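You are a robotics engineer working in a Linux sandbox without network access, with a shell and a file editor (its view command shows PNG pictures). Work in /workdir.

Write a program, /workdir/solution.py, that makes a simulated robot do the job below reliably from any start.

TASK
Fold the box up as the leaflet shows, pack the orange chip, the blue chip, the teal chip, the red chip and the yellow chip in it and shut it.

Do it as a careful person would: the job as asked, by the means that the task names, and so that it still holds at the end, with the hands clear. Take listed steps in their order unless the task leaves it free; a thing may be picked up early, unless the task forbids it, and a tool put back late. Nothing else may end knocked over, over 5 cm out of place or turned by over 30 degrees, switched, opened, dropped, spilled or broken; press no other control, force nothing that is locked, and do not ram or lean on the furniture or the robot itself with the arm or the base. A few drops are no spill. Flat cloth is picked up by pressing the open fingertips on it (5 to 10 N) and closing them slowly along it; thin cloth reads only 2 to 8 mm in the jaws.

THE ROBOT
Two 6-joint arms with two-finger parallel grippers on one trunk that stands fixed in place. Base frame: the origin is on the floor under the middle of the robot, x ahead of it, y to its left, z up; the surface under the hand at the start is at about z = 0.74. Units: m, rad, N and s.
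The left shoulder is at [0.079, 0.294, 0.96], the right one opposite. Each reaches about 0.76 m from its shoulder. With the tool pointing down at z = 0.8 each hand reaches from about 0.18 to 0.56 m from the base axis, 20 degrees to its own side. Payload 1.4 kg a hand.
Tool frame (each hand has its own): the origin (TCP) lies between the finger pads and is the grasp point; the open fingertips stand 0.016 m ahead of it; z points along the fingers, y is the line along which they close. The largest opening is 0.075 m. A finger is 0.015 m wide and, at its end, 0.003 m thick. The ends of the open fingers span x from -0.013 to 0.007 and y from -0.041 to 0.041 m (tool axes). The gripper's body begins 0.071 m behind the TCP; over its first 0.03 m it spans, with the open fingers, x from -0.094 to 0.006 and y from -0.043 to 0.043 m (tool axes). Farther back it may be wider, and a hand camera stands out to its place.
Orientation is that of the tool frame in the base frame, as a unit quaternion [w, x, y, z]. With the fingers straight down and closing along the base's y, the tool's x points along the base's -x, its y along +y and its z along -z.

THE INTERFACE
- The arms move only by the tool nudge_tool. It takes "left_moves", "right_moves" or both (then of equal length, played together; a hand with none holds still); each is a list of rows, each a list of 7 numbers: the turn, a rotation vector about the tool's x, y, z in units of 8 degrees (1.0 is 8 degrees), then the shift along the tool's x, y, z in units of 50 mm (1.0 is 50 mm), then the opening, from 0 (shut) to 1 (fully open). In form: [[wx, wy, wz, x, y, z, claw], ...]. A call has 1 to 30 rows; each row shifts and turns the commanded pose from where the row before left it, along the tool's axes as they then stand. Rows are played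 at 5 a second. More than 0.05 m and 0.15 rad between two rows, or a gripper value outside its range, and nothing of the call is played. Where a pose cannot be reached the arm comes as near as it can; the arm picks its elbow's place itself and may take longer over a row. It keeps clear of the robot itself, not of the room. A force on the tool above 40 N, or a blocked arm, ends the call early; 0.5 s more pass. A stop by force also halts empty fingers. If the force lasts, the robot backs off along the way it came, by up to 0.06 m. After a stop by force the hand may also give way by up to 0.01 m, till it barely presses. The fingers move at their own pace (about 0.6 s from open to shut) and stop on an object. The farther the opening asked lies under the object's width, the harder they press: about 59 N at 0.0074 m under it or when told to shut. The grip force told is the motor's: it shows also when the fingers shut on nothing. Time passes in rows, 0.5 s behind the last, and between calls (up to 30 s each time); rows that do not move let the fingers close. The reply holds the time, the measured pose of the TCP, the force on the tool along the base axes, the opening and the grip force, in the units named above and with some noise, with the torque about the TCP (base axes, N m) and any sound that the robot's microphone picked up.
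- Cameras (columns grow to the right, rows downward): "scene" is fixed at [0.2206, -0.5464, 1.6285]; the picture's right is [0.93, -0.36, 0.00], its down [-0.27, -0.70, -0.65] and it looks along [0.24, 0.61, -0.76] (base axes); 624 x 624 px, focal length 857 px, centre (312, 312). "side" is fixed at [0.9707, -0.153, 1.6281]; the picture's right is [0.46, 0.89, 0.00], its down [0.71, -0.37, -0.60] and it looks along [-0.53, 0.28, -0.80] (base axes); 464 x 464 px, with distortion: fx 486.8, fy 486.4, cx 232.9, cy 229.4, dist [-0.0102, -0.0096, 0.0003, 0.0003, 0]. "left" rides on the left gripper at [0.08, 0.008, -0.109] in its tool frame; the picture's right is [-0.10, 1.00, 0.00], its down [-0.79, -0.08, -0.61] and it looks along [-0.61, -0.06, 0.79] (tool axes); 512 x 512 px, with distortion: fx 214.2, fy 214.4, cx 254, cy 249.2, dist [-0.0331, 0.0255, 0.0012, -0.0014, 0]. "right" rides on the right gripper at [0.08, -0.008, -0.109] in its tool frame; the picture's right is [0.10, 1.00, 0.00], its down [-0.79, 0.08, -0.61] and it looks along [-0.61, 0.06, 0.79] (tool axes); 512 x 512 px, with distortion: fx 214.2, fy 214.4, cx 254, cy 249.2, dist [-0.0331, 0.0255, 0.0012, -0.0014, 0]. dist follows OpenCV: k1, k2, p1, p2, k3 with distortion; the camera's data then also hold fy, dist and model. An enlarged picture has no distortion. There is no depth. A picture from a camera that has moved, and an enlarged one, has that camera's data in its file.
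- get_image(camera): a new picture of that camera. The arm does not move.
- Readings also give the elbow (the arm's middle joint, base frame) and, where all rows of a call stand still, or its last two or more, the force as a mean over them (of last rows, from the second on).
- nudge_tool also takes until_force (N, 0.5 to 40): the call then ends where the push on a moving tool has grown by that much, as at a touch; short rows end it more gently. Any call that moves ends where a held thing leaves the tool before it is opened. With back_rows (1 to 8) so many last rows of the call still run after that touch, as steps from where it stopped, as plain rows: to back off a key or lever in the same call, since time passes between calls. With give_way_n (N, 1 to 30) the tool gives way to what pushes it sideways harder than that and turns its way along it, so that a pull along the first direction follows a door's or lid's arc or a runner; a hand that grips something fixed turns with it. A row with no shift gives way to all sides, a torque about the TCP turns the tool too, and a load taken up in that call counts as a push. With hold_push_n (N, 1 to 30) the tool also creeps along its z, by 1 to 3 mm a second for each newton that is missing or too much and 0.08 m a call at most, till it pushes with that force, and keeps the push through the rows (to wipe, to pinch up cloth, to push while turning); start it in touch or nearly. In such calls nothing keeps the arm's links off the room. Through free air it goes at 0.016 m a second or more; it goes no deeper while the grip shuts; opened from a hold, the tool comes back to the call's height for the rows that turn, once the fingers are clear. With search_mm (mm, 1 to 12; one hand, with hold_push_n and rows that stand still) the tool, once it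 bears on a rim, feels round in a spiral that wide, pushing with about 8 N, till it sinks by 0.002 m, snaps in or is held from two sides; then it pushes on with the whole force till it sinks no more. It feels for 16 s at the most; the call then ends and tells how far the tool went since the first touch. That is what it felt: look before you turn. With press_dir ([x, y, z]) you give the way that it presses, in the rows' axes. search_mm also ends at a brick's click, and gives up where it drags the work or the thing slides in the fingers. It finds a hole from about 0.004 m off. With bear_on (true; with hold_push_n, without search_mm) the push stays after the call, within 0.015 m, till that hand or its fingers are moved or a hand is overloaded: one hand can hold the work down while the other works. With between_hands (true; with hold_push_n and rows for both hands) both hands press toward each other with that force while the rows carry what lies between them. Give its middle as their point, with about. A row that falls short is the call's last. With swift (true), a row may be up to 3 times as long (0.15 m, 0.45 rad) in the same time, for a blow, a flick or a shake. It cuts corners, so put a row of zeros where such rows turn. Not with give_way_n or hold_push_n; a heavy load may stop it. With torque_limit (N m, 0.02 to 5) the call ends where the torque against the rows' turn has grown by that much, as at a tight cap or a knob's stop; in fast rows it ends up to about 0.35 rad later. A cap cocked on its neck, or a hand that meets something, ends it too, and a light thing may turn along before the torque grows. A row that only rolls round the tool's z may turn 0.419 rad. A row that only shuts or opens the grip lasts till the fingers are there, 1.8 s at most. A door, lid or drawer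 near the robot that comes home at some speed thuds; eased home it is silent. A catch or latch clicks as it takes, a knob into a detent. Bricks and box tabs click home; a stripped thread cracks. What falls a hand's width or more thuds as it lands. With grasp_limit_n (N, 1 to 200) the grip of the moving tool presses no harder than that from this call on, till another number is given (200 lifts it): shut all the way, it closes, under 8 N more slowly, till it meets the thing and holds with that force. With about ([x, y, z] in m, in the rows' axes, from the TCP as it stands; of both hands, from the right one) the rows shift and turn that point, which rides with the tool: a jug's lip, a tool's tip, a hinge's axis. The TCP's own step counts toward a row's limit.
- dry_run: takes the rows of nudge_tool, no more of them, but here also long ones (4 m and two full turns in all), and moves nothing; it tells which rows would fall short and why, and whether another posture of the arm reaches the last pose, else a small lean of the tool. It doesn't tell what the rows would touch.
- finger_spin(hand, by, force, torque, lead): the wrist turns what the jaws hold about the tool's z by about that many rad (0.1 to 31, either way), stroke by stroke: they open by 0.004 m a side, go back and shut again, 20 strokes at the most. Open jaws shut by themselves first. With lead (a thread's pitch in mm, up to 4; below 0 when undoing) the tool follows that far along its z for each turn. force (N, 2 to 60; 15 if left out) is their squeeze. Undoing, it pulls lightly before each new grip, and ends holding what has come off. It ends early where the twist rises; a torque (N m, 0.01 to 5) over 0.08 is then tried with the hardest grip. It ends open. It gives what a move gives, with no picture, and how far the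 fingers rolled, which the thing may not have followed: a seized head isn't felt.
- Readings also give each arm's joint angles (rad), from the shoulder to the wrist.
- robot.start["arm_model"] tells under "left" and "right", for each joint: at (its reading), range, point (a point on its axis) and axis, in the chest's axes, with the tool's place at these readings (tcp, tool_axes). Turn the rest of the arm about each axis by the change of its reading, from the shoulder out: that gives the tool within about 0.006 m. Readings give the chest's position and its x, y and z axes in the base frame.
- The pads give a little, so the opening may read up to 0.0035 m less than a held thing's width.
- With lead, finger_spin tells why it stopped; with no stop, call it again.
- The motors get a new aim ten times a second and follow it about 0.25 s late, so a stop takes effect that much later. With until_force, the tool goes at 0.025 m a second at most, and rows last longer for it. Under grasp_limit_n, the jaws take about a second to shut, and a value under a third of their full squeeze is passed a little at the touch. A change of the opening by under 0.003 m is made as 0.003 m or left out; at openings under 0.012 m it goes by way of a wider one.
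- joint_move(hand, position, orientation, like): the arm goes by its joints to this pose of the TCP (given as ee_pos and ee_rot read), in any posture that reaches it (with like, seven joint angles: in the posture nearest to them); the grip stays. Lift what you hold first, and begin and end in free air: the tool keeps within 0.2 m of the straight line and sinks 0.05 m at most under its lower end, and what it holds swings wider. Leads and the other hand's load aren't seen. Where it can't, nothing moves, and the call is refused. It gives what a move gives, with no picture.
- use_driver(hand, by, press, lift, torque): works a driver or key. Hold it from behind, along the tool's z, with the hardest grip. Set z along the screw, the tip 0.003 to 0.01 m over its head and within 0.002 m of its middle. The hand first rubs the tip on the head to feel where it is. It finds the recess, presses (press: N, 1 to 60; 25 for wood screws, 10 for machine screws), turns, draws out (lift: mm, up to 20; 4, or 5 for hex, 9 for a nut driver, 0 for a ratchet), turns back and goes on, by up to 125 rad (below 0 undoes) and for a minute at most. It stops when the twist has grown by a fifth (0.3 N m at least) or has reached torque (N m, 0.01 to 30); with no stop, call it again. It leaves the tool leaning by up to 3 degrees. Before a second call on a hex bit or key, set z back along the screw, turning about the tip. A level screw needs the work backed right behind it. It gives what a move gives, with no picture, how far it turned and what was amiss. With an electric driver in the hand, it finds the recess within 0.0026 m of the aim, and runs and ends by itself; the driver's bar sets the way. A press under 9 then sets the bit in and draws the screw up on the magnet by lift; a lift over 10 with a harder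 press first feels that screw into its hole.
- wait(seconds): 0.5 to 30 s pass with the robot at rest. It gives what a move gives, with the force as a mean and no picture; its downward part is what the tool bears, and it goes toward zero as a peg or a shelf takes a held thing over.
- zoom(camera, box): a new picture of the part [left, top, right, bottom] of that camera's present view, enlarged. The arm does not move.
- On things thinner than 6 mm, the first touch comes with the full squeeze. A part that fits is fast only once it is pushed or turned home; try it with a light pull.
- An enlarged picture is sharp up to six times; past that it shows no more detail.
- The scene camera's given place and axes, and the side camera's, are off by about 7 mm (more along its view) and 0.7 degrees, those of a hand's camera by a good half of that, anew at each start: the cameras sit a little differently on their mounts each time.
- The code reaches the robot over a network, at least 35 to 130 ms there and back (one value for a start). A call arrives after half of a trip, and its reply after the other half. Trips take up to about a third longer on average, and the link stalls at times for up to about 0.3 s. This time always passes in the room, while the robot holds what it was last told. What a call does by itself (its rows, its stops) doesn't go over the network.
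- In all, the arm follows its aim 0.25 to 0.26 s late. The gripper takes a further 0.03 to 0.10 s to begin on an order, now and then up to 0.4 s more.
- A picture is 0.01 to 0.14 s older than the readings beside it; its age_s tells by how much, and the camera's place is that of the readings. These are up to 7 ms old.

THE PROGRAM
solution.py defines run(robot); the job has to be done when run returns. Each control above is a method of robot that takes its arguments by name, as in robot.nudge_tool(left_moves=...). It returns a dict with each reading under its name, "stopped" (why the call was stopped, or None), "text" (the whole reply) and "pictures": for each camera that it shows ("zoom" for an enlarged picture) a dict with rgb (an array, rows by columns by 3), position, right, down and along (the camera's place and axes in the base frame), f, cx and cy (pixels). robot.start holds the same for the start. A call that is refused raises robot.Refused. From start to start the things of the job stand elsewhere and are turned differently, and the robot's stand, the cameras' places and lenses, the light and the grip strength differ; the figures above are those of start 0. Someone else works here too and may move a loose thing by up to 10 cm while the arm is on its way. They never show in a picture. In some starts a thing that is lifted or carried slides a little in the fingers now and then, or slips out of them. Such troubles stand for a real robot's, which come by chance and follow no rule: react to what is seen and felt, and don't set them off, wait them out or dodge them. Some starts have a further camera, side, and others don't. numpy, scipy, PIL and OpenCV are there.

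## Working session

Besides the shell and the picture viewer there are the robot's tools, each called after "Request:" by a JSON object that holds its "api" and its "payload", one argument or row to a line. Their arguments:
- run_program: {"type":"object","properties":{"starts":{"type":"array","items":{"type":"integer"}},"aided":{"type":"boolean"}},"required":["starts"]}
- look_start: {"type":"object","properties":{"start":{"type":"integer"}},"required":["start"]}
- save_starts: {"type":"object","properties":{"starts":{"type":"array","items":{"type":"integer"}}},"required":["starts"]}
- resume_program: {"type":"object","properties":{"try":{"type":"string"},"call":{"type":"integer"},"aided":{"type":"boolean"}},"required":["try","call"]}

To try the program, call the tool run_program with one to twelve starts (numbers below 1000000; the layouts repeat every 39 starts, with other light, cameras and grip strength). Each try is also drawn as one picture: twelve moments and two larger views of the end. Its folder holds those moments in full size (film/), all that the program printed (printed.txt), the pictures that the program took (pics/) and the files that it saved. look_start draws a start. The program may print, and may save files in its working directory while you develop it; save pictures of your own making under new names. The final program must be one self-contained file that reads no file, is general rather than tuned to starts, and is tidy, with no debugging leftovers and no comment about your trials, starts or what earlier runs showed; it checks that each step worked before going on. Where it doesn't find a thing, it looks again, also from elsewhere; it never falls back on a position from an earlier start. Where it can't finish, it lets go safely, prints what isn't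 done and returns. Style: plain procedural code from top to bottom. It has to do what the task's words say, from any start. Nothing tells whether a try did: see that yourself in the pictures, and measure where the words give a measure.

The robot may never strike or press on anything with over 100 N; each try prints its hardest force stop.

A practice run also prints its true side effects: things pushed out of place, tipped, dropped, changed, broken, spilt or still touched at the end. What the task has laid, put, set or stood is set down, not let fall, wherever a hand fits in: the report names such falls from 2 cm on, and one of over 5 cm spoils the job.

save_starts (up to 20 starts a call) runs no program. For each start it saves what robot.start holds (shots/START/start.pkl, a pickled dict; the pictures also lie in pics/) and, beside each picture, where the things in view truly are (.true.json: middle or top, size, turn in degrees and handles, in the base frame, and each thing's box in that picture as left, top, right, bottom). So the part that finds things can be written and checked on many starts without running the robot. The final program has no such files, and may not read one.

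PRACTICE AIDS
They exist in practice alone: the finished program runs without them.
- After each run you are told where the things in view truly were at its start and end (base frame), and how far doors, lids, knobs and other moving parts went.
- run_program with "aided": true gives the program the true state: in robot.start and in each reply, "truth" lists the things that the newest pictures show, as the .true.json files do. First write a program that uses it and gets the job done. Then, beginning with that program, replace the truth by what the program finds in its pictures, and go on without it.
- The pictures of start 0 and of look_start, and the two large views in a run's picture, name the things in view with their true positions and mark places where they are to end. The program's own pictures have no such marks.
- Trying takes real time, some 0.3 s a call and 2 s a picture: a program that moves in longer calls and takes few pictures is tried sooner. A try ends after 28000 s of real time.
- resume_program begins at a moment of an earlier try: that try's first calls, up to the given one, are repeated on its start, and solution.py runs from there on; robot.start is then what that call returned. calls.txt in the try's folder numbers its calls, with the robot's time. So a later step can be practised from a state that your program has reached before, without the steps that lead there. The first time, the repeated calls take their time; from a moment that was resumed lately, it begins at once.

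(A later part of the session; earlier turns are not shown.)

Request:
{"api": "run_program", "payload": {
  "starts": [287,294,296,313,314,315,316,323,324,334,339,344],
  "aided": true
}}

```text
start 287: the program ran to its end; ended at 1761 s after 930 calls; force stops 0; side effects: none; picture: runs/130_start287/film.png
truly, at the start (base frame, m): box middle [0.336, 0.269, 0.741], turned -76.0 degrees; orange chip middle [0.272, 0.01, 0.757], turned -69.0 degrees; box inside top [0.338, 0.269, 0.743], turned -76.0 degrees; blue chip middle [0.342, -0.062, 0.757], turned -74.0 degrees; teal chip middle [0.356, 0.037, 0.757], turned -72.0 degrees; red chip middle [0.426, -0.035, 0.757], turned -68.0 degrees; yellow chip middle [0.44, 0.064, 0.757], turned -75.0 degrees; blue work shorts middle [0.299, -0.519, 0.773], its own corners (two of the hem, then the upper outer ends) [[0.253, -0.509, 0.741], [0.262, -0.638, 0.741], [0.367, -0.637, 0.746], [0.392, -0.489, 0.742]], the middle of its top edge [0.319, -0.595, 0.741], 18% lying open; box back wall middle [0.425, 0.291, 0.741], turned to -0.0 degrees (shut 90.0, open 0.0); box left side middle [0.308, 0.384, 0.741], turned to 0.0 degrees (shut 90.0, open 0.0); box left back ear middle [0.396, 0.406, 0.741], turned to 0.0 degrees (shut 90.0, open 0.0); box front wall middle [0.247, 0.247, 0.741], turned to -0.0 degrees (shut 90.0, open 0.0); box wall top middle [0.222, 0.24, 0.741], turned to -0.0 degrees (shut 90.0, open 0.0); box left front ear middle [0.216, 0.362, 0.741], turned to -0.0 degrees (shut 90.0, open 0.0); box right side middle [0.365, 0.153, 0.741], turned to 0.0 degrees (shut 90.0, open 0.0); box lid middle [0.509, 0.312, 0.741], turned to 0.0 degrees (shut 90.0, open 0.0)
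truly, at the end (base frame, m): box middle [0.389, 0.229, 0.741], turned -16.0 degrees; orange chip middle [0.344, 0.276, 0.751], turned 73.0 degrees; box inside top [0.389, 0.231, 0.743], turned -16.0 degrees; blue chip middle [0.457, 0.241, 0.751], turned 73.0 degrees; teal chip middle [0.4, 0.257, 0.751], turned 74.0 degrees; red chip middle [0.354, 0.212, 0.751], turned 73.0 degrees; yellow chip middle [0.416, 0.196, 0.751], turned -16.0 degrees; yellow cloth middle [0.461, -0.209, 0.757], its own corners [[0.449, -0.227, 0.754], [0.337, -0.205, 0.749], [0.501, -0.149, 0.741], [0.577, -0.255, 0.741]], 28% lying open; box left back ear middle [0.338, 0.312, 0.764], turned to 89.4 degrees (shut 90.0, open 0.0); blue work shorts middle [0.299, -0.519, 0.773], its own corners (two of the hem, then the upper outer ends) [[0.253, -0.509, 0.741], [0.262, -0.638, 0.741], [0.367, -0.637, 0.746], [0.392, -0.489, 0.742]], the middle of its top edge [0.319, -0.595, 0.741], 18% lying open; box back wall middle [0.408, 0.297, 0.764], turned to 87.3 degrees (shut 90.0, open 0.0); box left lid wing middle [0.302, 0.259, 0.767], turned to 89.8 degrees (shut 90.0, open 0.0); box left side middle [0.296, 0.255, 0.764], turned to 89.7 degrees (shut 90.0, open 0.0); box lid middle [0.391, 0.236, 0.784], turned to 94.7 degrees (shut 90.0, open 0.0); box right back ear middle [0.475, 0.273, 0.764], turned to 89.4 degrees (shut 90.0, open 0.0); chip board middle [0.37, -0.006, 0.744], turned -72.0 degrees
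truly, parts that move: box back wall turns from 90 (shut) to 0 (open) degrees: -0 at the start, -0.4 to 90.5 on the way, 87.3 at the end; box left side turns from 90 (shut) to 0 (open) degrees: 0 at the start, 0 to 141 on the way, 89.7 at the end; box left back ear turns from 90 (shut) to 0 (open) degrees: 0 at the start, -13.8 to 139.4 on the way, 89.4 at the end; box front wall turns from 90 (shut) to 0 (open) degrees: -0 at the start, -0.2 to 90.7 on the way, 89.4 at the end; box wall top turns from 90 (shut) to 0 (open) degrees: -0 at the start, -0.1 to 120.9 on the way, 83 at the end; box left front ear turns from 90 (shut) to 0 (open) degrees: -0 at the start, -13.8 to 137.3 on the way, 89.6 at the end; box right side turns from 90 (shut) to 0 (open) degrees: 0 at the start, 0 to 138.7 on the way, 89 at the end; box lid turns from 90 (shut) to 0 (open) degrees: 0 at the start, -0.3 to 94.7 on the way, 94.7 at the end
The box is folded, packed and shut.

start 294: the program ran to its end; ended at 1836 s after 1001 calls; force stops 3, the hardest at 40 N; side effects: none; picture: runs/130_start294/film.png
truly, at the start (base frame, m): box middle [0.373, 0.125, 0.741], turned 35.0 degrees; orange chip middle [0.225, -0.145, 0.757], turned -81.0 degrees; box inside top [0.372, 0.127, 0.743], turned 35.0 degrees; blue chip middle [0.279, -0.229, 0.757], turned -86.0 degrees; teal chip middle [0.312, -0.135, 0.757], turned -84.0 degrees; red chip middle [0.366, -0.219, 0.757], turned -80.0 degrees; yellow chip middle [0.4, -0.125, 0.757], turned -87.0 degrees; box left side middle [0.276, 0.057, 0.741], turned to 0.0 degrees (shut 90.0, open 0.0); chip board middle [0.317, -0.179, 0.744], turned -84.0 degrees; box left back ear middle [0.224, 0.131, 0.741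], turned to 0.0 degrees (shut 90.0, open 0.0); box left front ear middle [0.331, -0.02, 0.741], turned to -0.0 degrees (shut 90.0, open 0.0); yellow cloth middle [0.461, -0.359, 0.757], its own corners [[0.449, -0.377, 0.754], [0.337, -0.355, 0.749], [0.501, -0.299, 0.741], [0.576, -0.405, 0.741]], 28% lying open; box back wall middle [0.32, 0.2, 0.741], turned to -0.0 degrees (shut 90.0, open 0.0); box front wall middle [0.426, 0.051, 0.741], turned to -0.0 degrees (shut 90.0, open 0.0); box left lid wing middle [0.18, 0.21, 0.741], turned to 0.0 degrees (shut 90.0, open 0.0); box wall top middle [0.441, 0.029, 0.741], turned to -0.0 degrees (shut 90.0, open 0.0)
truly, at the end (base frame, m): box middle [0.377, 0.181, 0.741], turned -24.0 degrees; orange chip middle [0.339, 0.239, 0.751], turned -26.0 degrees; box inside top [0.378, 0.183, 0.743], turned -24.0 degrees; blue chip middle [0.45, 0.191, 0.751], turned -112.0 degrees; teal chip middle [0.397, 0.215, 0.751], turned -113.0 degrees; red chip middle [0.34, 0.174, 0.751], turned -24.0 degrees; yellow chip middle [0.403, 0.146, 0.751], turned -25.0 degrees; yellow cloth middle [0.461, -0.359, 0.757], its own corners [[0.449, -0.377, 0.754], [0.337, -0.355, 0.749], [0.501, -0.299, 0.741], [0.576, -0.405, 0.741]], 28% lying open; chip board middle [0.317, -0.179, 0.744], turned -83.0 degrees; box left back ear middle [0.338, 0.27, 0.764], turned to 89.4 degrees (shut 90.0, open 0.0); box back wall middle [0.405, 0.245, 0.764], turned to 87.2 degrees (shut 90.0, open 0.0); box left lid wing middle [0.294, 0.222, 0.768], turned to 88.9 degrees (shut 90.0, open 0.0); box left side middle [0.289, 0.22, 0.764], turned to 89.6 degrees (shut 90.0, open 0.0); box lid middle [0.38, 0.188, 0.785], turned to 93.9 degrees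 (shut 90.0, open 0.0); box right back ear middle [0.469, 0.213, 0.764], turned to 89.4 degrees (shut 90.0, open 0.0); box left front ear middle [0.289, 0.148, 0.764], turned to 89.6 degrees (shut 90.0, open 0.0)
truly, parts that move: box left side turns from 90 (shut) to 0 (open) degrees: 0 at the start, 0 to 137.3 on the way, 89.6 at the end; box left back ear turns from 90 (shut) to 0 (open) degrees: 0 at the start, -5.9 to 143.6 on the way, 89.4 at the end; box left front ear turns from 90 (shut) to 0 (open) degrees: -0 at the start, -5.9 to 138.9 on the way, 89.6 at the end; box back wall turns from 90 (shut) to 0 (open) degrees: -0 at the start, -0.2 to 90.5 on the way, 87.2 at the end; box front wall turns from 90 (shut) to 0 (open) degrees: -0 at the start, -0.1 to 90.6 on the way, 89.4 at the end; box left lid wing turns from 90 (shut) to 0 (open) degrees: 0 at the start, 0 to 149.1 on the way, 88.9 at the end; box wall top turns from 90 (shut) to 0 (open) degrees: -0 at the start, -0 to 129.9 on the way, 85.1 at the end; box lid turns from 90 (shut) to 0 (open) degrees: 0 at the start, -0.3 to 93.9 on the way, 93.9 at the end
The box is folded, packed and shut.

start 296: the program ran to its end; ended at 1777 s after 960 calls; force stops 3, the hardest at 40 N; side effects: none; picture: runs/130_start296/film.png
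truly, at the start (base frame, m): box middle [0.495, 0.35, 0.741], turned -95.0 degrees; orange chip middle [0.533, -0.023, 0.757], turned 70.0 degrees; box inside top [0.496, 0.35, 0.743], turned -95.0 degrees; blue chip middle [0.527, 0.077, 0.757], turned 65.0 degrees; teal chip middle [0.452, 0.011, 0.757], turned 67.0 degrees; red chip middle [0.446, 0.111, 0.757], turned 71.0 degrees; yellow chip middle [0.371, 0.044, 0.757], turned 64.0 degrees; box inner wall middle [0.352, 0.363, 0.741], turned to 0.0 degrees (shut 90.0, open 0.0); box wall top middle [0.377, 0.361, 0.741], turned to -0.0 degrees (shut 90.0, open 0.0); box right front ear middle [0.39, 0.24, 0.741], turned to -0.0 degrees (shut 90.0, open 0.0); box front wall middle [0.403, 0.358, 0.741], turned to -0.0 degrees (shut 90.0, open 0.0); chip board middle [0.469, 0.052, 0.744], turned 67.0 degrees; box right side middle [0.484, 0.231, 0.741], turned to 0.0 degrees (shut 90.0, open 0.0); box left front ear middle [0.411, 0.477, 0.741], turned to -0.0 degrees (shut 90.0, open 0.0); box left side middle [0.505, 0.469, 0.741], turned to 0.0 degrees (shut 90.0, open 0.0); box right back ear middle [0.575, 0.224, 0.741], turned to 0.0 degrees (shut 90.0, open 0.0)
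truly, at the end (base frame, m): box middle [0.393, 0.261, 0.741], turned -10.0 degrees; orange chip middle [0.34, 0.304, 0.751], turned 170.0 degrees; box inside top [0.393, 0.262, 0.743], turned -10.0 degrees; blue chip middle [0.458, 0.286, 0.751], turned 171.0 degrees; teal chip middle [0.401, 0.296, 0.751], turned 170.0 degrees; red chip middle [0.352, 0.244, 0.751], turned 170.0 degrees; yellow chip middle [0.421, 0.23, 0.751], turned 169.0 degrees; box left back ear middle [0.335, 0.338, 0.764], turned to 89.4 degrees (shut 90.0, open 0.0); box back wall middle [0.406, 0.33, 0.764], turned to 87.3 degrees (shut 90.0, open 0.0); box left lid wing middle [0.303, 0.282, 0.768], turned to 89.9 degrees (shut 90.0, open 0.0); blue work shorts middle [0.449, -0.519, 0.773], its own corners (two of the hem, then the upper outer ends) [[0.403, -0.509, 0.741], [0.412, -0.638, 0.741], [0.517, -0.637, 0.746], [0.542, -0.489, 0.742]], the middle of its top edge [0.469, -0.595, 0.741], 18% lying open; box left side middle [0.298, 0.278, 0.764], turned to 89.6 degrees (shut 90.0, open 0.0); box lid middle [0.394, 0.268, 0.785], turned to 94.0 degrees (shut 90.0, open 0.0); box right back ear middle [0.475, 0.313, 0.764], turned to 89.4 degrees (shut 90.0, open 0.0); yellow cloth middle [0.611, -0.209, 0.757], its own corners [[0.599, -0.227, 0.754], [0.487, -0.205, 0.749], [0.651, -0.149, 0.741], [0.727, -0.255, 0.741]], 28% lying open; box right lid wing middle [0.484, 0.249, 0.768], turned to 90.1 degrees (shut 90.0, open 0.0)
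truly, parts that move: box inner wall turns from 90 (shut) to 0 (open) degrees: 0 at the start, 0 to 109.4 on the way, 94.4 at the end; box wall top turns from 90 (shut) to 0 (open) degrees: -0 at the start, -0 to 116 on the way, 84.7 at the end; box right front ear turns from 90 (shut) to 0 (open) degrees: -0 at the start, -9.7 to 136.5 on the way, 89.6 at the end; box front wall turns from 90 (shut) to 0 (open) degrees: -0 at the start, -0.2 to 90.6 on the way, 89.4 at the end; box right side turns from 90 (shut) to 0 (open) degrees: 0 at the start, 0 to 139.1 on the way, 89 at the end; box left front ear turns from 90 (shut) to 0 (open) degrees: -0 at the start, -14.3 to 142.5 on the way, 89.6 at the end; box left side turns from 90 (shut) to 0 (open) degrees: 0 at the start, 0 to 141.3 on the way, 89.6 at the end; box right back ear turns from 90 (shut) to 0 (open) degrees: 0 at the start, -9.7 to 145 on the way, 89.4 at the end
The box is folded, packed and shut.

start 313: the program ran to its end; ended at 1986 s after 1045 calls; force stops 1, the hardest at 40 N; side effects: none; picture: runs/130_start313/film.png
truly, at the start (base frame, m): box middle [0.409, 0.159, 0.741], turned -87.0 degrees; orange chip middle [0.575, -0.228, 0.757], turned 78.0 degrees; box inside top [0.411, 0.16, 0.743], turned -87.0 degrees; blue chip middle [0.555, -0.13, 0.757], turned 73.0 degrees; teal chip middle [0.49, -0.205, 0.757], turned 75.0 degrees; red chip middle [0.47, -0.107, 0.757], turned 79.0 degrees; yellow chip middle [0.405, -0.182, 0.757], turned 72.0 degrees; box front wall middle [0.317, 0.154, 0.741], turned to -0.0 degrees (shut 90.0, open 0.0); box wall top middle [0.292, 0.152, 0.741], turned to -0.0 degrees (shut 90.0, open 0.0); box inner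 wall middle [0.266, 0.151, 0.741], turned to 0.0 degrees (shut 90.0, open 0.0); box right front ear middle [0.322, 0.035, 0.741], turned to -0.0 degrees (shut 90.0, open 0.0); box right side middle [0.416, 0.04, 0.741], turned to 0.0 degrees (shut 90.0, open 0.0); box left front ear middle [0.308, 0.273, 0.741], turned to -0.0 degrees (shut 90.0, open 0.0); box left side middle [0.402, 0.278, 0.741], turned to 0.0 degrees (shut 90.0, open 0.0); box back wall middle [0.501, 0.165, 0.741], turned to -0.0 degrees (shut 90.0, open 0.0); box right back ear middle [0.507, 0.046, 0.741], turned to 0.0 degrees (shut 90.0, open 0.0)
truly, at the end (base frame, m): box middle [0.381, 0.202, 0.741], turned -25.0 degrees; orange chip middle [0.344, 0.26, 0.751], turned 152.0 degrees; box inside top [0.382, 0.203, 0.743], turned -25.0 degrees; blue chip middle [0.45, 0.208, 0.751], turned 66.0 degrees; teal chip middle [0.398, 0.235, 0.751], turned 155.0 degrees; red chip middle [0.342, 0.197, 0.751], turned 66.0 degrees; yellow chip middle [0.407, 0.165, 0.751], turned 64.0 degrees; chip board middle [0.501, -0.162, 0.744], turned 75.0 degrees; yellow cloth middle [0.561, -0.359, 0.757], its own corners [[0.549, -0.377, 0.754], [0.437, -0.355, 0.749], [0.601, -0.299, 0.741], [0.676, -0.405, 0.741]], 28% lying open; box left back ear middle [0.345, 0.292, 0.764], turned to 89.4 degrees (shut 90.0, open 0.0); box back wall middle [0.411, 0.265, 0.764], turned to 87.3 degrees (shut 90.0, open 0.0); box left lid wing middle [0.299, 0.246, 0.767], turned to 87.6 degrees (shut 90.0, open 0.0); box left side middle [0.294, 0.243, 0.764], turned to 89.6 degrees (shut 90.0, open 0.0); box lid middle [0.384, 0.208, 0.784], turned to 94.9 degrees (shut 90.0, open 0.0); box right back ear middle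 [0.474, 0.231, 0.764], turned to 89.4 degrees (shut 90.0, open 0.0); box left front ear middle [0.292, 0.171, 0.764], turned to 89.6 degrees (shut 90.0, open 0.0)
truly, parts that move: box front wall turns from 90 (shut) to 0 (open) degrees: -0 at the start, -0.1 to 90.6 on the way, 89.4 at the end; box wall top turns from 90 (shut) to 0 (open) degrees: -0 at the start, -0 to 128.2 on the way, 81.7 at the end; box inner wall turns from 90 (shut) to 0 (open) degrees: 0 at the start, -1.4 to 109 on the way, 97.3 at the end; box right front ear turns from 90 (shut) to 0 (open) degrees: -0 at the start, -9.3 to 142.4 on the way, 89.6 at the end; box right side turns from 90 (shut) to 0 (open) degrees: 0 at the start, 0 to 138.9 on the way, 89.6 at the end; box left front ear turns from 90 (shut) to 0 (open) degrees: -0 at the start, -7.5 to 135 on the way, 89.6 at the end; box left side turns from 90 (shut) to 0 (open) degrees: 0 at the start, 0 to 138.1 on the way, 89.6 at the end; box back wall turns from 90 (shut) to 0 (open) degrees: -0 at the start, -1 to 90.5 on the way, 87.3 at the end
The box is folded, packed and shut.

start 314: the program crashed; ended at 74 s after 60 calls; force stops 0; side effects: none; picture: runs/130_start314/film.png
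truly, at the start (base frame, m): box middle [0.296, 0.239, 0.741], turned -92.0 degrees; orange chip middle [0.248, -0.029, 0.757], turned -84.0 degrees; box inside top [0.297, 0.239, 0.743], turned -92.0 degrees; blue chip middle [0.298, -0.116, 0.757], turned -89.0 degrees; teal chip middle [0.336, -0.024, 0.757], turned -87.0 degrees; red chip middle [0.386, -0.111, 0.757], turned -83.0 degrees; yellow chip middle [0.424, -0.018, 0.757], turned -90.0 degrees; box right side middle [0.292, 0.12, 0.741], turned to 0.0 degrees (shut 90.0, open 0.0); box right back ear middle [0.383, 0.118, 0.741], turned to 0.0 degrees (shut 90.0, open 0.0); chip board middle [0.339, -0.069, 0.744], turned -87.0 degrees; box right front ear middle [0.198, 0.123, 0.741], turned to -0.0 degrees (shut 90.0, open 0.0); box back wall middle [0.387, 0.237, 0.741], turned to -0.0 degrees (shut 90.0, open 0.0); box front wall middle [0.204, 0.242, 0.741], turned to -0.0 degrees (shut 90.0, open 0.0); box right lid wing middle [0.474, 0.125, 0.741], turned to 0.0 degrees (shut 90.0, open 0.0); box wall top middle [0.178, 0.243, 0.741], turned to -0.0 degrees (shut 90.0, open 0.0); box inner wall middle [0.153, 0.243, 0.741], turned to 0.0 degrees (shut 90.0, open 0.0)
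truly, at the end (base frame, m): box middle [0.296, 0.239, 0.741], turned -92.0 degrees; orange chip middle [0.248, -0.029, 0.757], turned -84.0 degrees; box inside top [0.297, 0.239, 0.743], turned -92.0 degrees; blue chip middle [0.298, -0.116, 0.757], turned -89.0 degrees; teal chip middle [0.336, -0.024, 0.757], turned -87.0 degrees; red chip middle [0.386, -0.111, 0.757], turned -83.0 degrees; yellow chip middle [0.424, -0.018, 0.757], turned -90.0 degrees; box right back ear middle [0.383, 0.118, 0.741], turned to 0.0 degrees (shut 90.0, open 0.0); box right side middle [0.292, 0.12, 0.741], turned to 0.0 degrees (shut 90.0, open 0.0); box back wall middle [0.387, 0.237, 0.741], turned to -0.0 degrees (shut 90.0, open 0.0); box right lid wing middle [0.474, 0.125, 0.741], turned to 0.0 degrees (shut 90.0, open 0.0); box lid middle [0.474, 0.234, 0.741], turned to 0.0 degrees (shut 90.0, open 0.0); box right front ear middle [0.198, 0.123, 0.741], turned to -0.0 degrees (shut 90.0, open 0.0); box front wall middle [0.204, 0.242, 0.741], turned to -0.0 degrees (shut 90.0, open 0.0); box wall top middle [0.178, 0.243, 0.741], turned to -0.0 degrees (shut 90.0, open 0.0); box left back ear middle [0.39, 0.356, 0.741], turned to 0.0 degrees (shut 90.0, open 0.0)
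truly, parts that move: box right side turns from 90 (shut) to 0 (open) degrees: 0 at the start, 0 to 0 on the way, 0 at the end; box right back ear turns from 90 (shut) to 0 (open) degrees: 0 at the start, 0 to 0 on the way, 0 at the end; box right front ear turns from 90 (shut) to 0 (open) degrees: -0 at the start, -0 to -0 on the way, -0 at the end; box back wall turns from 90 (shut) to 0 (open) degrees: -0 at the start, -0 to -0 on the way, -0 at the end; box front wall turns from 90 (shut) to 0 (open) degrees: -0 at the start, -0 to -0 on the way, -0 at the end; box right lid wing turns from 90 (shut) to 0 (open) degrees: 0 at the start, 0 to 0 on the way, 0 at the end; box wall top turns from 90 (shut) to 0 (open) degrees: -0 at the start, -0 to -0 on the way, -0 at the end; box inner wall turns from 90 (shut) to 0 (open) degrees: 0 at the start, 0 to 0 on the way, 0 at the end
Traceback (most recent call last):
  File "solution.py", line 1752, in run
    persist(step, *args)
    ~~~~~~~^^^^^^^^^^^^^
  File "solution.py", line 1837, in persist
    _persist(traced, *args)
    ~~~~~~~~^^^^^^^^^^^^^^^
  File "solution.py", line 1732, in persist
    return step(*args)
  File "solution.py", line 1834, in traced
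    try: return step(*a)
                ~~~~^^^^
  File "solution.py", line 922, in calibrate
    sight_blank(hand, count, sightings)
    ~~~~~~~~~~~^^^^^^^^^^^^^^^^^^^^^^^^
  File "solution.py", line 904, in sight_blank
    view = take_view(hand, apply(BOX["pose"], OUTLINE * 1.15))
  File "solution.py", line 1791, in take_view
    view = _take_view(hand, points); os.makedirs("views", exist_ok=True); DEV["views"] = DEV.get("views", 0) + 1
  File "solution.py", line 456, in take_view
    q = q + sag(*fk(hand, q))
                 ~~^^^^^^^^^
  File "solution.py", line 178, in fk
    for (point, axis), angle in zip(JOINTS, q - HOME):
                                            ~~^~~~~~
TypeError: unsupported operand type(s) for -: 'NoneType' and 'float'

start 315: the program ran to its end; ended at 1948 s after 1004 calls; force stops 1, the hardest at 40 N; side effects: none; picture: runs/130_start315/film.png
truly, at the start (base frame, m): box middle [0.392, 0.213, 0.741], turned -5.0 degrees; orange chip middle [0.501, -0.165, 0.757], turned 101.0 degrees; box inside top [0.392, 0.215, 0.743], turned -5.0 degrees; blue chip middle [0.444, -0.082, 0.757], turned 96.0 degrees; teal chip middle [0.413, -0.178, 0.757], turned 98.0 degrees; red chip middle [0.357, -0.095, 0.757], turned 102.0 degrees; yellow chip middle [0.326, -0.19, 0.757], turned 95.0 degrees; blue work shorts middle [0.299, -0.619, 0.773], its own corners (two of the hem, then the upper outer ends) [[0.253, -0.609, 0.741], [0.262, -0.738, 0.741], [0.366, -0.737, 0.746], [0.392, -0.589, 0.742]], the middle of its top edge [0.319, -0.695, 0.741], 18% lying open; box left front ear middle [0.266, 0.129, 0.741], turned to -0.0 degrees (shut 90.0, open 0.0); box front wall middle [0.384, 0.122, 0.741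], turned to -0.0 degrees (shut 90.0, open 0.0); box wall top middle [0.382, 0.096, 0.741], turned to -0.0 degrees (shut 90.0, open 0.0); box left side middle [0.273, 0.223, 0.741], turned to 0.0 degrees (shut 90.0, open 0.0); box inner wall middle [0.38, 0.071, 0.741], turned to 0.0 degrees (shut 90.0, open 0.0); box left back ear middle [0.28, 0.313, 0.741], turned to 0.0 degrees (shut 90.0, open 0.0); box back wall middle [0.399, 0.305, 0.741], turned to -0.0 degrees (shut 90.0, open 0.0); yellow cloth middle [0.461, -0.309, 0.757], its own corners [[0.449, -0.327, 0.754], [0.337, -0.305, 0.749], [0.501, -0.249, 0.741], [0.576, -0.355, 0.741]], 28% lying open
truly, at the end (base frame, m): box middle [0.375, 0.185, 0.741], turned -24.0 degrees; orange chip middle [0.339, 0.242, 0.751], turned 153.0 degrees; box inside top [0.376, 0.187, 0.743], turned -24.0 degrees; blue chip middle [0.447, 0.192, 0.751], turned 157.0 degrees; teal chip middle [0.395, 0.218, 0.751], turned 155.0 degrees; red chip middle [0.339, 0.176, 0.751], turned 156.0 degrees; yellow chip middle [0.4, 0.147, 0.751], turned 155.0 degrees; yellow cloth middle [0.461, -0.309, 0.757], its own corners [[0.449, -0.327, 0.754], [0.337, -0.305, 0.749], [0.501, -0.249, 0.741], [0.576, -0.355, 0.741]], 28% lying open; chip board middle [0.407, -0.133, 0.744], turned 98.0 degrees; box left back ear middle [0.337, 0.274, 0.764], turned to 89.7 degrees (shut 90.0, open 0.0); box back wall middle [0.404, 0.249, 0.764], turned to 87.5 degrees (shut 90.0, open 0.0); box left lid wing middle [0.293, 0.227, 0.767], turned to 87.7 degrees (shut 90.0, open 0.0); box left side middle [0.287, 0.224, 0.764], turned to 89.6 degrees (shut 90.0, open 0.0); box lid middle [0.378, 0.191, 0.784], turned to 94.8 degrees (shut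 90.0, open 0.0); blue work shorts middle [0.299, -0.619, 0.773], its own corners (two of the hem, then the upper outer ends) [[0.253, -0.609, 0.741], [0.262, -0.738, 0.741], [0.366, -0.737, 0.746], [0.392, -0.589, 0.742]], the middle of its top edge [0.319, -0.695, 0.741], 18% lying open; box right back ear middle [0.467, 0.216, 0.764], turned to 89.4 degrees (shut 90.0, open 0.0)
truly, parts that move: box left front ear turns from 90 (shut) to 0 (open) degrees: -0 at the start, -6.9 to 139.4 on the way, 89.6 at the end; box front wall turns from 90 (shut) to 0 (open) degrees: -0 at the start, -0.1 to 90.6 on the way, 89.4 at the end; box wall top turns from 90 (shut) to 0 (open) degrees: -0 at the start, -0 to 129.2 on the way, 86 at the end; box left side turns from 90 (shut) to 0 (open) degrees: 0 at the start, 0 to 137.8 on the way, 89.6 at the end; box inner wall turns from 90 (shut) to 0 (open) degrees: 0 at the start, -0.9 to 107.8 on the way, 94.4 at the end; box left back ear turns from 90 (shut) to 0 (open) degrees: 0 at the start, -6.9 to 141.6 on the way, 89.7 at the end; box back wall turns from 90 (shut) to 0 (open) degrees: -0 at the start, -0.3 to 90.6 on the way, 87.5 at the end; box lid turns from 90 (shut) to 0 (open) degrees: 0 at the start, -0.3 to 94.8 on the way, 94.8 at the end
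The box is folded, packed and shut.

start 316: the program ran to its end; ended at 1725 s after 913 calls; force stops 0; side effects: none; picture: runs/130_start316/film.png
truly, at the start (base frame, m): box middle [0.483, 0.149, 0.741], turned -13.0 degrees; orange chip middle [0.401, -0.157, 0.757], turned -88.0 degrees; box inside top [0.483, 0.15, 0.743], turned -13.0 degrees; blue chip middle [0.443, -0.248, 0.757], turned -93.0 degrees; teal chip middle [0.489, -0.159, 0.757], turned -91.0 degrees; red chip middle [0.531, -0.25, 0.757], turned -87.0 degrees; yellow chip middle [0.577, -0.161, 0.757], turned -94.0 degrees; box left front ear middle [0.346, 0.082, 0.741], turned to -0.0 degrees (shut 90.0, open 0.0); box left side middle [0.366, 0.174, 0.741], turned to 0.0 degrees (shut 90.0, open 0.0); box inner wall middle [0.452, 0.009, 0.741], turned to 0.0 degrees (shut 90.0, open 0.0); box wall top middle [0.457, 0.034, 0.741], turned to -0.0 degrees (shut 90.0, open 0.0); box front wall middle [0.463, 0.059, 0.741], turned to -0.0 degrees (shut 90.0, open 0.0); box left back ear middle [0.386, 0.263, 0.741], turned to 0.0 degrees (shut 90.0, open 0.0); blue work shorts middle [0.449, -0.669, 0.773], its own corners (two of the hem, then the upper outer ends) [[0.403, -0.659, 0.741], [0.412, -0.788, 0.741], [0.516, -0.787, 0.746], [0.542, -0.639, 0.742]], the middle of its top edge [0.469, -0.745, 0.741], 18% lying open; box right front ear middle [0.578, 0.031, 0.741], turned to -0.0 degrees (shut 90.0, open 0.0); box back wall middle [0.503, 0.238, 0.741], turned to -0.0 degrees (shut 90.0, open 0.0)
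truly, at the end (base frame, m): box middle [0.378, 0.186, 0.741], turned -23.0 degrees; orange chip middle [0.337, 0.241, 0.751], turned -23.0 degrees; box inside top [0.378, 0.188, 0.743], turned -23.0 degrees; blue chip middle [0.447, 0.198, 0.751], turned -21.0 degrees; teal chip middle [0.393, 0.221, 0.751], turned -23.0 degrees; red chip middle [0.34, 0.182, 0.751], turned -23.0 degrees; yellow chip middle [0.402, 0.155, 0.751], turned -22.0 degrees; chip board middle [0.488, -0.204, 0.744], turned -91.0 degrees; box left back ear middle [0.338, 0.275, 0.764], turned to 89.4 degrees (shut 90.0, open 0.0); yellow cloth middle [0.611, -0.359, 0.757], its own corners [[0.599, -0.377, 0.754], [0.487, -0.355, 0.749], [0.651, -0.299, 0.741], [0.726, -0.405, 0.741]], 28% lying open; box back wall middle [0.405, 0.251, 0.764], turned to 87.3 degrees (shut 90.0, open 0.0); box left lid wing middle [0.295, 0.226, 0.767], turned to 89.2 degrees (shut 90.0, open 0.0); box left side middle [0.289, 0.224, 0.764], turned to 89.7 degrees (shut 90.0, open 0.0); box lid middle [0.381, 0.193, 0.784], turned to 94.7 degrees (shut 90.0, open 0.0); box right back ear middle [0.469, 0.22, 0.764], turned to 89.4 degrees (shut 90.0, open 0.0); box left front ear middle [0.29, 0.152, 0.764], turned to 89.6 degrees (shut 90.0, open 0.0)
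truly, parts that move: box left front ear turns from 90 (shut) to 0 (open) degrees: -0 at the start, -5 to 140.4 on the way, 89.6 at the end; box left side turns from 90 (shut) to 0 (open) degrees: 0 at the start, 0 to 136.8 on the way, 89.7 at the end; box inner wall turns from 90 (shut) to 0 (open) degrees: 0 at the start, -1.3 to 109.5 on the way, 95.7 at the end; box wall top turns from 90 (shut) to 0 (open) degrees: -0 at the start, -0 to 122.6 on the way, 83.3 at the end; box front wall turns from 90 (shut) to 0 (open) degrees: -0 at the start, -0.2 to 90.6 on the way, 89.4 at the end; box left back ear turns from 90 (shut) to 0 (open) degrees: 0 at the start, -5 to 145.2 on the way, 89.4 at the end; box right front ear turns from 90 (shut) to 0 (open) degrees: -0 at the start, -11 to 137.1 on the way, 89.6 at the end; box back wall turns from 90 (shut) to 0 (open) degrees: -0 at the start, -0.5 to 90.5 on the way, 87.3 at the end
The box is folded, packed and shut.

start 323: the program ran to its end; ended at 1933 s after 1042 calls; force stops 2, the hardest at 45 N; side effects: none; picture: runs/130_start323/film.png
truly, at the start (base frame, m): box middle [0.516, 0.326, 0.741], turned -19.0 degrees; orange chip middle [0.418, 0.0, 0.757], turned -73.0 degrees; box inside top [0.517, 0.328, 0.743], turned -19.0 degrees; blue chip middle [0.483, -0.076, 0.757], turned -78.0 degrees; teal chip middle [0.503, 0.022, 0.757], turned -76.0 degrees; red chip middle [0.568, -0.055, 0.757], turned -72.0 degrees; yellow chip middle [0.589, 0.043, 0.757], turned -79.0 degrees; blue work shorts middle [0.449, -0.519, 0.773], its own corners (two of the hem, then the upper outer ends) [[0.403, -0.509, 0.741], [0.412, -0.638, 0.741], [0.517, -0.637, 0.746],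 [0.542, -0.489, 0.742]], the middle of its top edge [0.469, -0.595, 0.741], 18% lying open; box left front ear middle [0.373, 0.277, 0.741], turned to -0.0 degrees (shut 90.0, open 0.0); box left side middle [0.404, 0.366, 0.741], turned to 0.0 degrees (shut 90.0, open 0.0); box inner wall middle [0.469, 0.191, 0.741], turned to 0.0 degrees (shut 90.0, open 0.0); box wall top middle [0.477, 0.215, 0.741], turned to -0.0 degrees (shut 90.0, open 0.0); box front wall middle [0.486, 0.24, 0.741], turned to -0.0 degrees (shut 90.0, open 0.0); box left back ear middle [0.434, 0.452, 0.741], turned to 0.0 degrees (shut 90.0, open 0.0); box back wall middle [0.547, 0.413, 0.741], turned to -0.0 degrees (shut 90.0, open 0.0); box right front ear middle [0.597, 0.198, 0.741], turned to -0.0 degrees (shut 90.0, open 0.0)
truly, at the end (base frame, m): box middle [0.38, 0.192, 0.741], turned -24.0 degrees; orange chip middle [0.339, 0.251, 0.751], turned -28.0 degrees; box inside top [0.38, 0.194, 0.743], turned -24.0 degrees; blue chip middle [0.447, 0.202, 0.751], turned -23.0 degrees; teal chip middle [0.393, 0.227, 0.751], turned -24.0 degrees; red chip middle [0.342, 0.191, 0.751], turned -24.0 degrees; yellow chip middle [0.404, 0.161, 0.751], turned -24.0 degrees; blue work shorts middle [0.449, -0.519, 0.773], its own corners (two of the hem, then the upper outer ends) [[0.403, -0.509, 0.741], [0.412, -0.638, 0.741], [0.517, -0.637, 0.746], [0.542, -0.489, 0.742]], the middle of its top edge [0.469, -0.595, 0.741], 18% lying open; box left back ear middle [0.342, 0.281, 0.764], turned to 89.5 degrees (shut 90.0, open 0.0); yellow cloth middle [0.611, -0.209, 0.757], its own corners [[0.599, -0.227, 0.754], [0.487, -0.205, 0.749], [0.651, -0.149, 0.741], [0.727, -0.255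, 0.741]], 28% lying open; box back wall middle [0.408, 0.256, 0.764], turned to 87.4 degrees (shut 90.0, open 0.0); box left lid wing middle [0.297, 0.235, 0.766], turned to 87.6 degrees (shut 90.0, open 0.0); box left side middle [0.291, 0.232, 0.764], turned to 89.7 degrees (shut 90.0, open 0.0); box lid middle [0.382, 0.199, 0.783], turned to 95.5 degrees (shut 90.0, open 0.0); box right back ear middle [0.471, 0.223, 0.764], turned to 89.5 degrees (shut 90.0, open 0.0); chip board middle [0.514, -0.022, 0.744], turned -76.0 degrees
truly, parts that move: box left front ear turns from 90 (shut) to 0 (open) degrees: -0 at the start, -8.3 to 139.9 on the way, 89.6 at the end; box left side turns from 90 (shut) to 0 (open) degrees: 0 at the start, 0 to 138.4 on the way, 89.7 at the end; box inner wall turns from 90 (shut) to 0 (open) degrees: 0 at the start, -1.3 to 111.2 on the way, 103.8 at the end; box wall top turns from 90 (shut) to 0 (open) degrees: -0 at the start, -0 to 84.9 on the way, 75 at the end; box front wall turns from 90 (shut) to 0 (open) degrees: -0 at the start, -0.2 to 90.6 on the way, 89.6 at the end; box left back ear turns from 90 (shut) to 0 (open) degrees: 0 at the start, -8.3 to 136.2 on the way, 89.5 at the end; box back wall turns from 90 (shut) to 0 (open) degrees: -0 at the start, -0.5 to 90.6 on the way, 87.4 at the end; box right front ear turns from 90 (shut) to 0 (open) degrees: -0 at the start, -10.8 to 138 on the way, 89.6 at the end
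The box is folded, packed and shut.

start 324: the program ran to its end; ended at 1713 s after 908 calls; force stops 0; side effects: none; picture: runs/130_start324/film.png
truly, at the start (base frame, m): box middle [0.392, 0.09, 0.741], turned 3.0 degrees; orange chip middle [0.257, -0.189, 0.757], turned -89.0 degrees; box inside top [0.392, 0.092, 0.743], turned 3.0 degrees; blue chip middle [0.297, -0.281, 0.757], turned -94.0 degrees; teal chip middle [0.345, -0.193, 0.757], turned -92.0 degrees; red chip middle [0.385, -0.284, 0.757], turned -88.0 degrees; yellow chip middle [0.433, -0.196, 0.757], turned -95.0 degrees; box left front ear middle [0.278, -0.011, 0.741], turned to -0.0 degrees (shut 90.0, open 0.0); box left side middle [0.273, 0.083, 0.741], turned to 0.0 degrees (shut 90.0, open 0.0); chip board middle [0.343, -0.238, 0.744], turned -92.0 degrees; box front wall middle [0.397, -0.002, 0.741], turned to -0.0 degrees (shut 90.0, open 0.0); box wall top middle [0.398, -0.028, 0.741], turned to -0.0 degrees (shut 90.0, open 0.0); box inner wall middle [0.4, -0.053, 0.741], turned to 0.0 degrees (shut 90.0, open 0.0); box left back ear middle [0.268, 0.174, 0.741], turned to 0.0 degrees (shut 90.0, open 0.0); box back wall middle [0.386, 0.182, 0.741], turned to -0.0 degrees (shut 90.0, open 0.0); box right front ear middle [0.516, 0.003, 0.741], turned to -0.0 degrees (shut 90.0, open 0.0)
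truly, at the end (base frame, m): box middle [0.366, 0.192, 0.741], turned -24.0 degrees; orange chip middle [0.326, 0.249, 0.751], turned -118.0 degrees; box inside top [0.367, 0.193, 0.743], turned -24.0 degrees; blue chip middle [0.437, 0.199, 0.751], turned -110.0 degrees; teal chip middle [0.383, 0.222, 0.751], turned -24.0 degrees; red chip middle [0.327, 0.184, 0.751], turned -24.0 degrees; yellow chip middle [0.39, 0.158, 0.751], turned -24.0 degrees; chip board middle [0.343, -0.238, 0.744], turned -92.0 degrees; yellow cloth middle [0.461, -0.409, 0.757], its own corners [[0.449, -0.427, 0.754], [0.337, -0.405, 0.749], [0.501, -0.349, 0.741], [0.576, -0.455, 0.741]], 28% lying open; box left back ear middle [0.328, 0.281, 0.764], turned to 89.4 degrees (shut 90.0, open 0.0); box back wall middle [0.395, 0.256, 0.764], turned to 87.3 degrees (shut 90.0, open 0.0); box left lid wing middle [0.283, 0.233, 0.768], turned to 87.6 degrees (shut 90.0, open 0.0); box left side middle [0.278, 0.23, 0.764], turned to 89.7 degrees (shut 90.0, open 0.0); box lid middle [0.369, 0.198, 0.784], turned to 94.5 degrees (shut 90.0, open 0.0); box right back ear middle [0.458, 0.223, 0.764], turned to 89.4 degrees (shut 90.0, open 0.0); box left front ear middle [0.278, 0.158, 0.764], turned to 89.6 degrees (shut 90.0, open 0.0)
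truly, parts that move: box left front ear turns from 90 (shut) to 0 (open) degrees: -0 at the start, -1 to 142.1 on the way, 89.6 at the end; box left side turns from 90 (shut) to 0 (open) degrees: 0 at the start, 0 to 134.7 on the way, 89.7 at the end; box front wall turns from 90 (shut) to 0 (open) degrees: -0 at the start, -0.1 to 90.6 on the way, 89.4 at the end; box wall top turns from 90 (shut) to 0 (open) degrees: -0 at the start, -0 to 122.6 on the way, 82.2 at the end; box inner wall turns from 90 (shut) to 0 (open) degrees: 0 at the start, -0.3 to 109.3 on the way, 96.8 at the end; box left back ear turns from 90 (shut) to 0 (open) degrees: 0 at the start, -1 to 148.5 on the way, 89.4 at the end; box back wall turns from 90 (shut) to 0 (open) degrees: -0 at the start, -0.5 to 90.5 on the way, 87.3 at the end; box right front ear turns from 90 (shut) to 0 (open) degrees: -0 at the start, -19.4 to 139 on the way, 89.6 at the end
The box is folded, packed and shut.

start 334: the program ran to its end; ended at 1936 s after 978 calls; force stops 1, the hardest at 40 N; side effects: none; picture: runs/130_start334/film.png
truly, at the start (base frame, m): box middle [0.437, 0.172, 0.741], turned -66.0 degrees; orange chip middle [0.663, -0.286, 0.757], turned 66.0 degrees; box inside top [0.438, 0.173, 0.743], turned -66.0 degrees; blue chip middle [0.664, -0.186, 0.757], turned 61.0 degrees; teal chip middle [0.585, -0.246, 0.757], turned 63.0 degrees; red chip middle [0.586, -0.146, 0.757], turned 67.0 degrees; yellow chip middle [0.506, -0.207, 0.757], turned 60.0 degrees; box inner wall middle [0.306, 0.114, 0.741], turned to 0.0 degrees (shut 90.0, open 0.0); box wall top middle [0.329, 0.124, 0.741], turned to -0.0 degrees (shut 90.0, open 0.0); box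 front wall middle [0.353, 0.135, 0.741], turned to -0.0 degrees (shut 90.0, open 0.0); box right front ear middle [0.399, 0.025, 0.741], turned to -0.0 degrees (shut 90.0, open 0.0); box right side middle [0.485, 0.063, 0.741], turned to 0.0 degrees (shut 90.0, open 0.0); box left front ear middle [0.302, 0.242, 0.741], turned to -0.0 degrees (shut 90.0, open 0.0); box left side middle [0.388, 0.281, 0.741], turned to 0.0 degrees (shut 90.0, open 0.0); box back wall middle [0.52, 0.21, 0.741], turned to -0.0 degrees (shut 90.0, open 0.0); box right back ear middle [0.568, 0.101, 0.741], turned to 0.0 degrees (shut 90.0, open 0.0)
truly, at the end (base frame, m): box middle [0.369, 0.191, 0.741], turned -22.0 degrees; orange chip middle [0.329, 0.25, 0.751], turned 158.0 degrees; box inside top [0.37, 0.193, 0.743], turned -22.0 degrees; blue chip middle [0.437, 0.204, 0.751], turned 160.0 degrees; teal chip middle [0.383, 0.224, 0.751], turned 158.0 degrees; red chip middle [0.329, 0.186, 0.751], turned 68.0 degrees; yellow chip middle [0.391, 0.157, 0.751], turned 68.0 degrees; box left back ear middle [0.328, 0.279, 0.764], turned to 89.9 degrees (shut 90.0, open 0.0); chip board middle [0.605, -0.206, 0.744], turned 63.0 degrees; yellow cloth middle [0.611, -0.409, 0.757], its own corners [[0.599, -0.427, 0.754], [0.487, -0.405, 0.749], [0.651, -0.349, 0.741], [0.726, -0.455, 0.741]], 28% lying open; box back wall middle [0.395, 0.255, 0.764], turned to 89.4 degrees (shut 90.0, open 0.0); box left lid wing middle [0.285, 0.23, 0.766], turned to 87.6 degrees (shut 90.0, open 0.0); box left side middle [0.28, 0.228, 0.764], turned to 89.6 degrees (shut 90.0, open 0.0); box lid middle [0.371, 0.196, 0.783], turned to 93.6 degrees (shut 90.0, open 0.0); box right back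 ear middle [0.46, 0.225, 0.764], turned to 89.5 degrees (shut 90.0, open 0.0); box left front ear middle [0.281, 0.156, 0.764], turned to 89.6 degrees (shut 90.0, open 0.0)
truly, parts that move: box inner wall turns from 90 (shut) to 0 (open) degrees: 0 at the start, -0.1 to 108.2 on the way, 97.1 at the end; box wall top turns from 90 (shut) to 0 (open) degrees: -0 at the start, -0.1 to 118 on the way, 81.9 at the end; box front wall turns from 90 (shut) to 0 (open) degrees: -0 at the start, -0.1 to 90.6 on the way, 89.4 at the end; box right front ear turns from 90 (shut) to 0 (open) degrees: -0 at the start, -19 to 141.1 on the way, 89.6 at the end; box right side turns from 90 (shut) to 0 (open) degrees: 0 at the start, 0 to 142.8 on the way, 89.6 at the end; box left front ear turns from 90 (shut) to 0 (open) degrees: -0 at the start, -1.4 to 143.7 on the way, 89.6 at the end; box left side turns from 90 (shut) to 0 (open) degrees: 0 at the start, 0 to 133.8 on the way, 89.6 at the end; box back wall turns from 90 (shut) to 0 (open) degrees: -0 at the start, -0.6 to 90.6 on the way, 89.4 at the end
The box is folded, packed and shut.

start 339: the program ran to its end; ended at 1880 s after 951 calls; force stops 1, the hardest at 40 N; side effects: none; picture: runs/130_start339/film.png
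truly, at the start (base frame, m): box middle [0.279, 0.084, 0.741], turned -57.0 degrees; orange chip middle [0.427, -0.226, 0.757], turned 99.0 degrees; box inside top [0.28, 0.085, 0.743], turned -57.0 degrees; blue chip middle [0.373, -0.141, 0.757], turned 94.0 degrees; teal chip middle [0.339, -0.236, 0.757], turned 96.0 degrees; red chip middle [0.286, -0.151, 0.757], turned 100.0 degrees; yellow chip middle [0.252, -0.245, 0.757], turned 93.0 degrees; chip board middle [0.334, -0.191, 0.744], turned 96.0 degrees; box front wall middle [0.202, 0.033, 0.741], turned to -0.0 degrees (shut 90.0, open 0.0); box wall top middle [0.18, 0.019, 0.741], turned to -0.0 degrees (shut 90.0, open 0.0); box right side middle [0.344, -0.016, 0.741], turned to 0.0 degrees (shut 90.0, open 0.0); box right front ear middle [0.265, -0.067, 0.741], turned to -0.0 degrees (shut 90.0, open 0.0); box inner wall middle [0.159, 0.005, 0.741], turned to 0.0 degrees (shut 90.0, open 0.0); box back wall middle [0.355, 0.134, 0.741], turned to -0.0 degrees (shut 90.0, open 0.0); box left side middle [0.213, 0.183, 0.741], turned to 0.0 degrees (shut 90.0, open 0.0); box right back ear middle [0.42, 0.035, 0.741], turned to 0.0 degrees (shut 90.0, open 0.0)
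truly, at the end (base frame, m): box middle [0.364, 0.182, 0.741], turned -24.0 degrees; orange chip middle [0.326, 0.24, 0.751], turned 153.0 degrees; box inside top [0.365, 0.183, 0.743], turned -24.0 degrees; blue chip middle [0.433, 0.191, 0.751], turned 158.0 degrees; teal chip middle [0.379, 0.212, 0.751], turned 156.0 degrees; red chip middle [0.322, 0.171, 0.751], turned 65.0 degrees; yellow chip middle [0.386, 0.142, 0.751], turned 65.0 degrees; chip board middle [0.335, -0.191, 0.744], turned 96.0 degrees; yellow cloth middle [0.461, -0.409, 0.757], its own corners [[0.449, -0.427, 0.754], [0.337, -0.405, 0.749], [0.501, -0.349, 0.741], [0.576, -0.455, 0.741]], 28% lying open; box left back ear middle [0.326, 0.271, 0.764], turned to 89.4 degrees (shut 90.0, open 0.0); box back wall middle [0.393, 0.246, 0.764], turned to 87.3 degrees (shut 90.0, open 0.0); box left lid wing middle [0.282, 0.224, 0.767], turned to 91.6 degrees (shut 90.0, open 0.0); box left side middle [0.276, 0.221, 0.764], turned to 89.7 degrees (shut 90.0, open 0.0); box lid middle [0.367, 0.188, 0.784], turned to 94.8 degrees (shut 90.0, open 0.0); box right back ear middle [0.456, 0.213, 0.764], turned to 89.4 degrees (shut 90.0, open 0.0); box left front ear middle [0.275, 0.149, 0.764], turned to 89.6 degrees (shut 90.0, open 0.0)
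truly, parts that move: box front wall turns from 90 (shut) to 0 (open) degrees: -0 at the start, -0.1 to 90.7 on the way, 89.4 at the end; box wall top turns from 90 (shut) to 0 (open) degrees: -0 at the start, -0 to 115.1 on the way, 80.3 at the end; box right side turns from 90 (shut) to 0 (open) degrees: 0 at the start, 0 to 141.9 on the way, 88.8 at the end; box right front ear turns from 90 (shut) to 0 (open) degrees: -0 at the start, -16.5 to 146.1 on the way, 89.6 at the end; box inner wall turns from 90 (shut) to 0 (open) degrees: 0 at the start, 0 to 111 on the way, 98.7 at the end; box back wall turns from 90 (shut) to 0 (open) degrees: -0 at the start, -0.5 to 90.5 on the way, 87.3 at the end; box left side turns from 90 (shut) to 0 (open) degrees: 0 at the start, 0 to 138.9 on the way, 89.7 at the end; box right back ear turns from 90 (shut) to 0 (open) degrees: 0 at the start, -16.4 to 136.3 on the way, 89.4 at the end
The box is folded, packed and shut.

start 344: the program ran to its end; ended at 1834 s after 964 calls; force stops 2, the hardest at 40 N; side effects: none; picture: runs/130_start344/film.png
truly, at the start (base frame, m): box middle [0.546, 0.212, 0.741], turned 42.0 degrees; orange chip middle [0.43, -0.107, 0.757], turned -87.0 degrees; box inside top [0.544, 0.213, 0.743], turned 42.0 degrees; blue chip middle [0.475, -0.197, 0.757], turned -92.0 degrees; teal chip middle [0.518, -0.106, 0.757], turned -90.0 degrees; red chip middle [0.563, -0.196, 0.757], turned -86.0 degrees; yellow chip middle [0.606, -0.106, 0.757], turned -93.0 degrees; box left back ear middle [0.396, 0.2, 0.741], turned to 0.0 degrees (shut 90.0, open 0.0); box left side middle [0.457, 0.132, 0.741], turned to 0.0 degrees (shut 90.0, open 0.0); box left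 lid wing middle [0.344, 0.274, 0.741], turned to 0.0 degrees (shut 90.0, open 0.0); blue work shorts middle [0.449, -0.619, 0.773], its own corners (two of the hem, then the upper outer ends) [[0.404, -0.609, 0.741], [0.412, -0.738, 0.741], [0.517, -0.737, 0.746], [0.542, -0.589, 0.742]], the middle of its top edge [0.469, -0.695, 0.741], 18% lying open; box left front ear middle [0.52, 0.062, 0.741], turned to -0.0 degrees (shut 90.0, open 0.0); box back wall middle [0.484, 0.28, 0.741], turned to -0.0 degrees (shut 90.0, open 0.0); box lid middle [0.427, 0.344, 0.741], turned to 0.0 degrees (shut 90.0, open 0.0); box lid flap middle [0.372, 0.406, 0.741], turned to 0.0 degrees (shut 90.0, open 0.0); chip board middle [0.519, -0.151, 0.744], turned -90.0 degrees
truly, at the end (base frame, m): box middle [0.378, 0.193, 0.741], turned -22.0 degrees; orange chip middle [0.338, 0.251, 0.751], turned -22.0 degrees; box inside top [0.378, 0.195, 0.743], turned -22.0 degrees; blue chip middle [0.449, 0.205, 0.751], turned -24.0 degrees; teal chip middle [0.392, 0.228, 0.751], turned -22.0 degrees; red chip middle [0.343, 0.188, 0.751], turned -23.0 degrees; yellow chip middle [0.405, 0.166, 0.751], turned -22.0 degrees; chip board middle [0.519, -0.151, 0.744], turned -90.0 degrees; box left back ear middle [0.337, 0.281, 0.764], turned to 89.4 degrees (shut 90.0, open 0.0); yellow cloth middle [0.612, -0.309, 0.757], its own corners [[0.599, -0.327, 0.754], [0.487, -0.305, 0.749], [0.651, -0.249, 0.741], [0.727, -0.355, 0.741]], 28% lying open; box back wall middle [0.404, 0.258, 0.764], turned to 87.4 degrees (shut 90.0, open 0.0); box left lid wing middle [0.294, 0.233, 0.766], turned to 88.3 degrees (shut 90.0, open 0.0); box left side middle [0.288, 0.23, 0.764], turned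 to 89.7 degrees (shut 90.0, open 0.0); box lid middle [0.38, 0.199, 0.783], turned to 95.4 degrees (shut 90.0, open 0.0); box right back ear middle [0.469, 0.227, 0.764], turned to 89.4 degrees (shut 90.0, open 0.0); blue work shorts middle [0.449, -0.619, 0.773], its own corners (two of the hem, then the upper outer ends) [[0.404, -0.609, 0.741], [0.412, -0.738, 0.741], [0.517, -0.737, 0.746], [0.542, -0.589, 0.742]], the middle of its top edge [0.469, -0.695, 0.741], 18% lying open
truly, parts that move: box left back ear turns from 90 (shut) to 0 (open) degrees: 0 at the start, -8 to 145.2 on the way, 89.4 at the end; box left side turns from 90 (shut) to 0 (open) degrees: 0 at the start, 0 to 138.3 on the way, 89.7 at the end; box left lid wing turns from 90 (shut) to 0 (open) degrees: 0 at the start, 0 to 148.1 on the way, 88.3 at the end; box left front ear turns from 90 (shut) to 0 (open) degrees: -0 at the start, -8 to 141.6 on the way, 89.6 at the end; box back wall turns from 90 (shut) to 0 (open) degrees: -0 at the start, -0.6 to 90.5 on the way, 87.4 at the end; box lid turns from 90 (shut) to 0 (open) degrees: 0 at the start, -0.3 to 95.4 on the way, 95.4 at the end; box lid flap turns from 90 (shut) to 0 (open) degrees: 0 at the start, 0 to 117.4 on the way, 84.2 at the end; box right lid wing turns from 90 (shut) to 0 (open) degrees: 0 at the start, 0 to 150.7 on the way, 89.7 at the end
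The box is folded, packed and shut.
```

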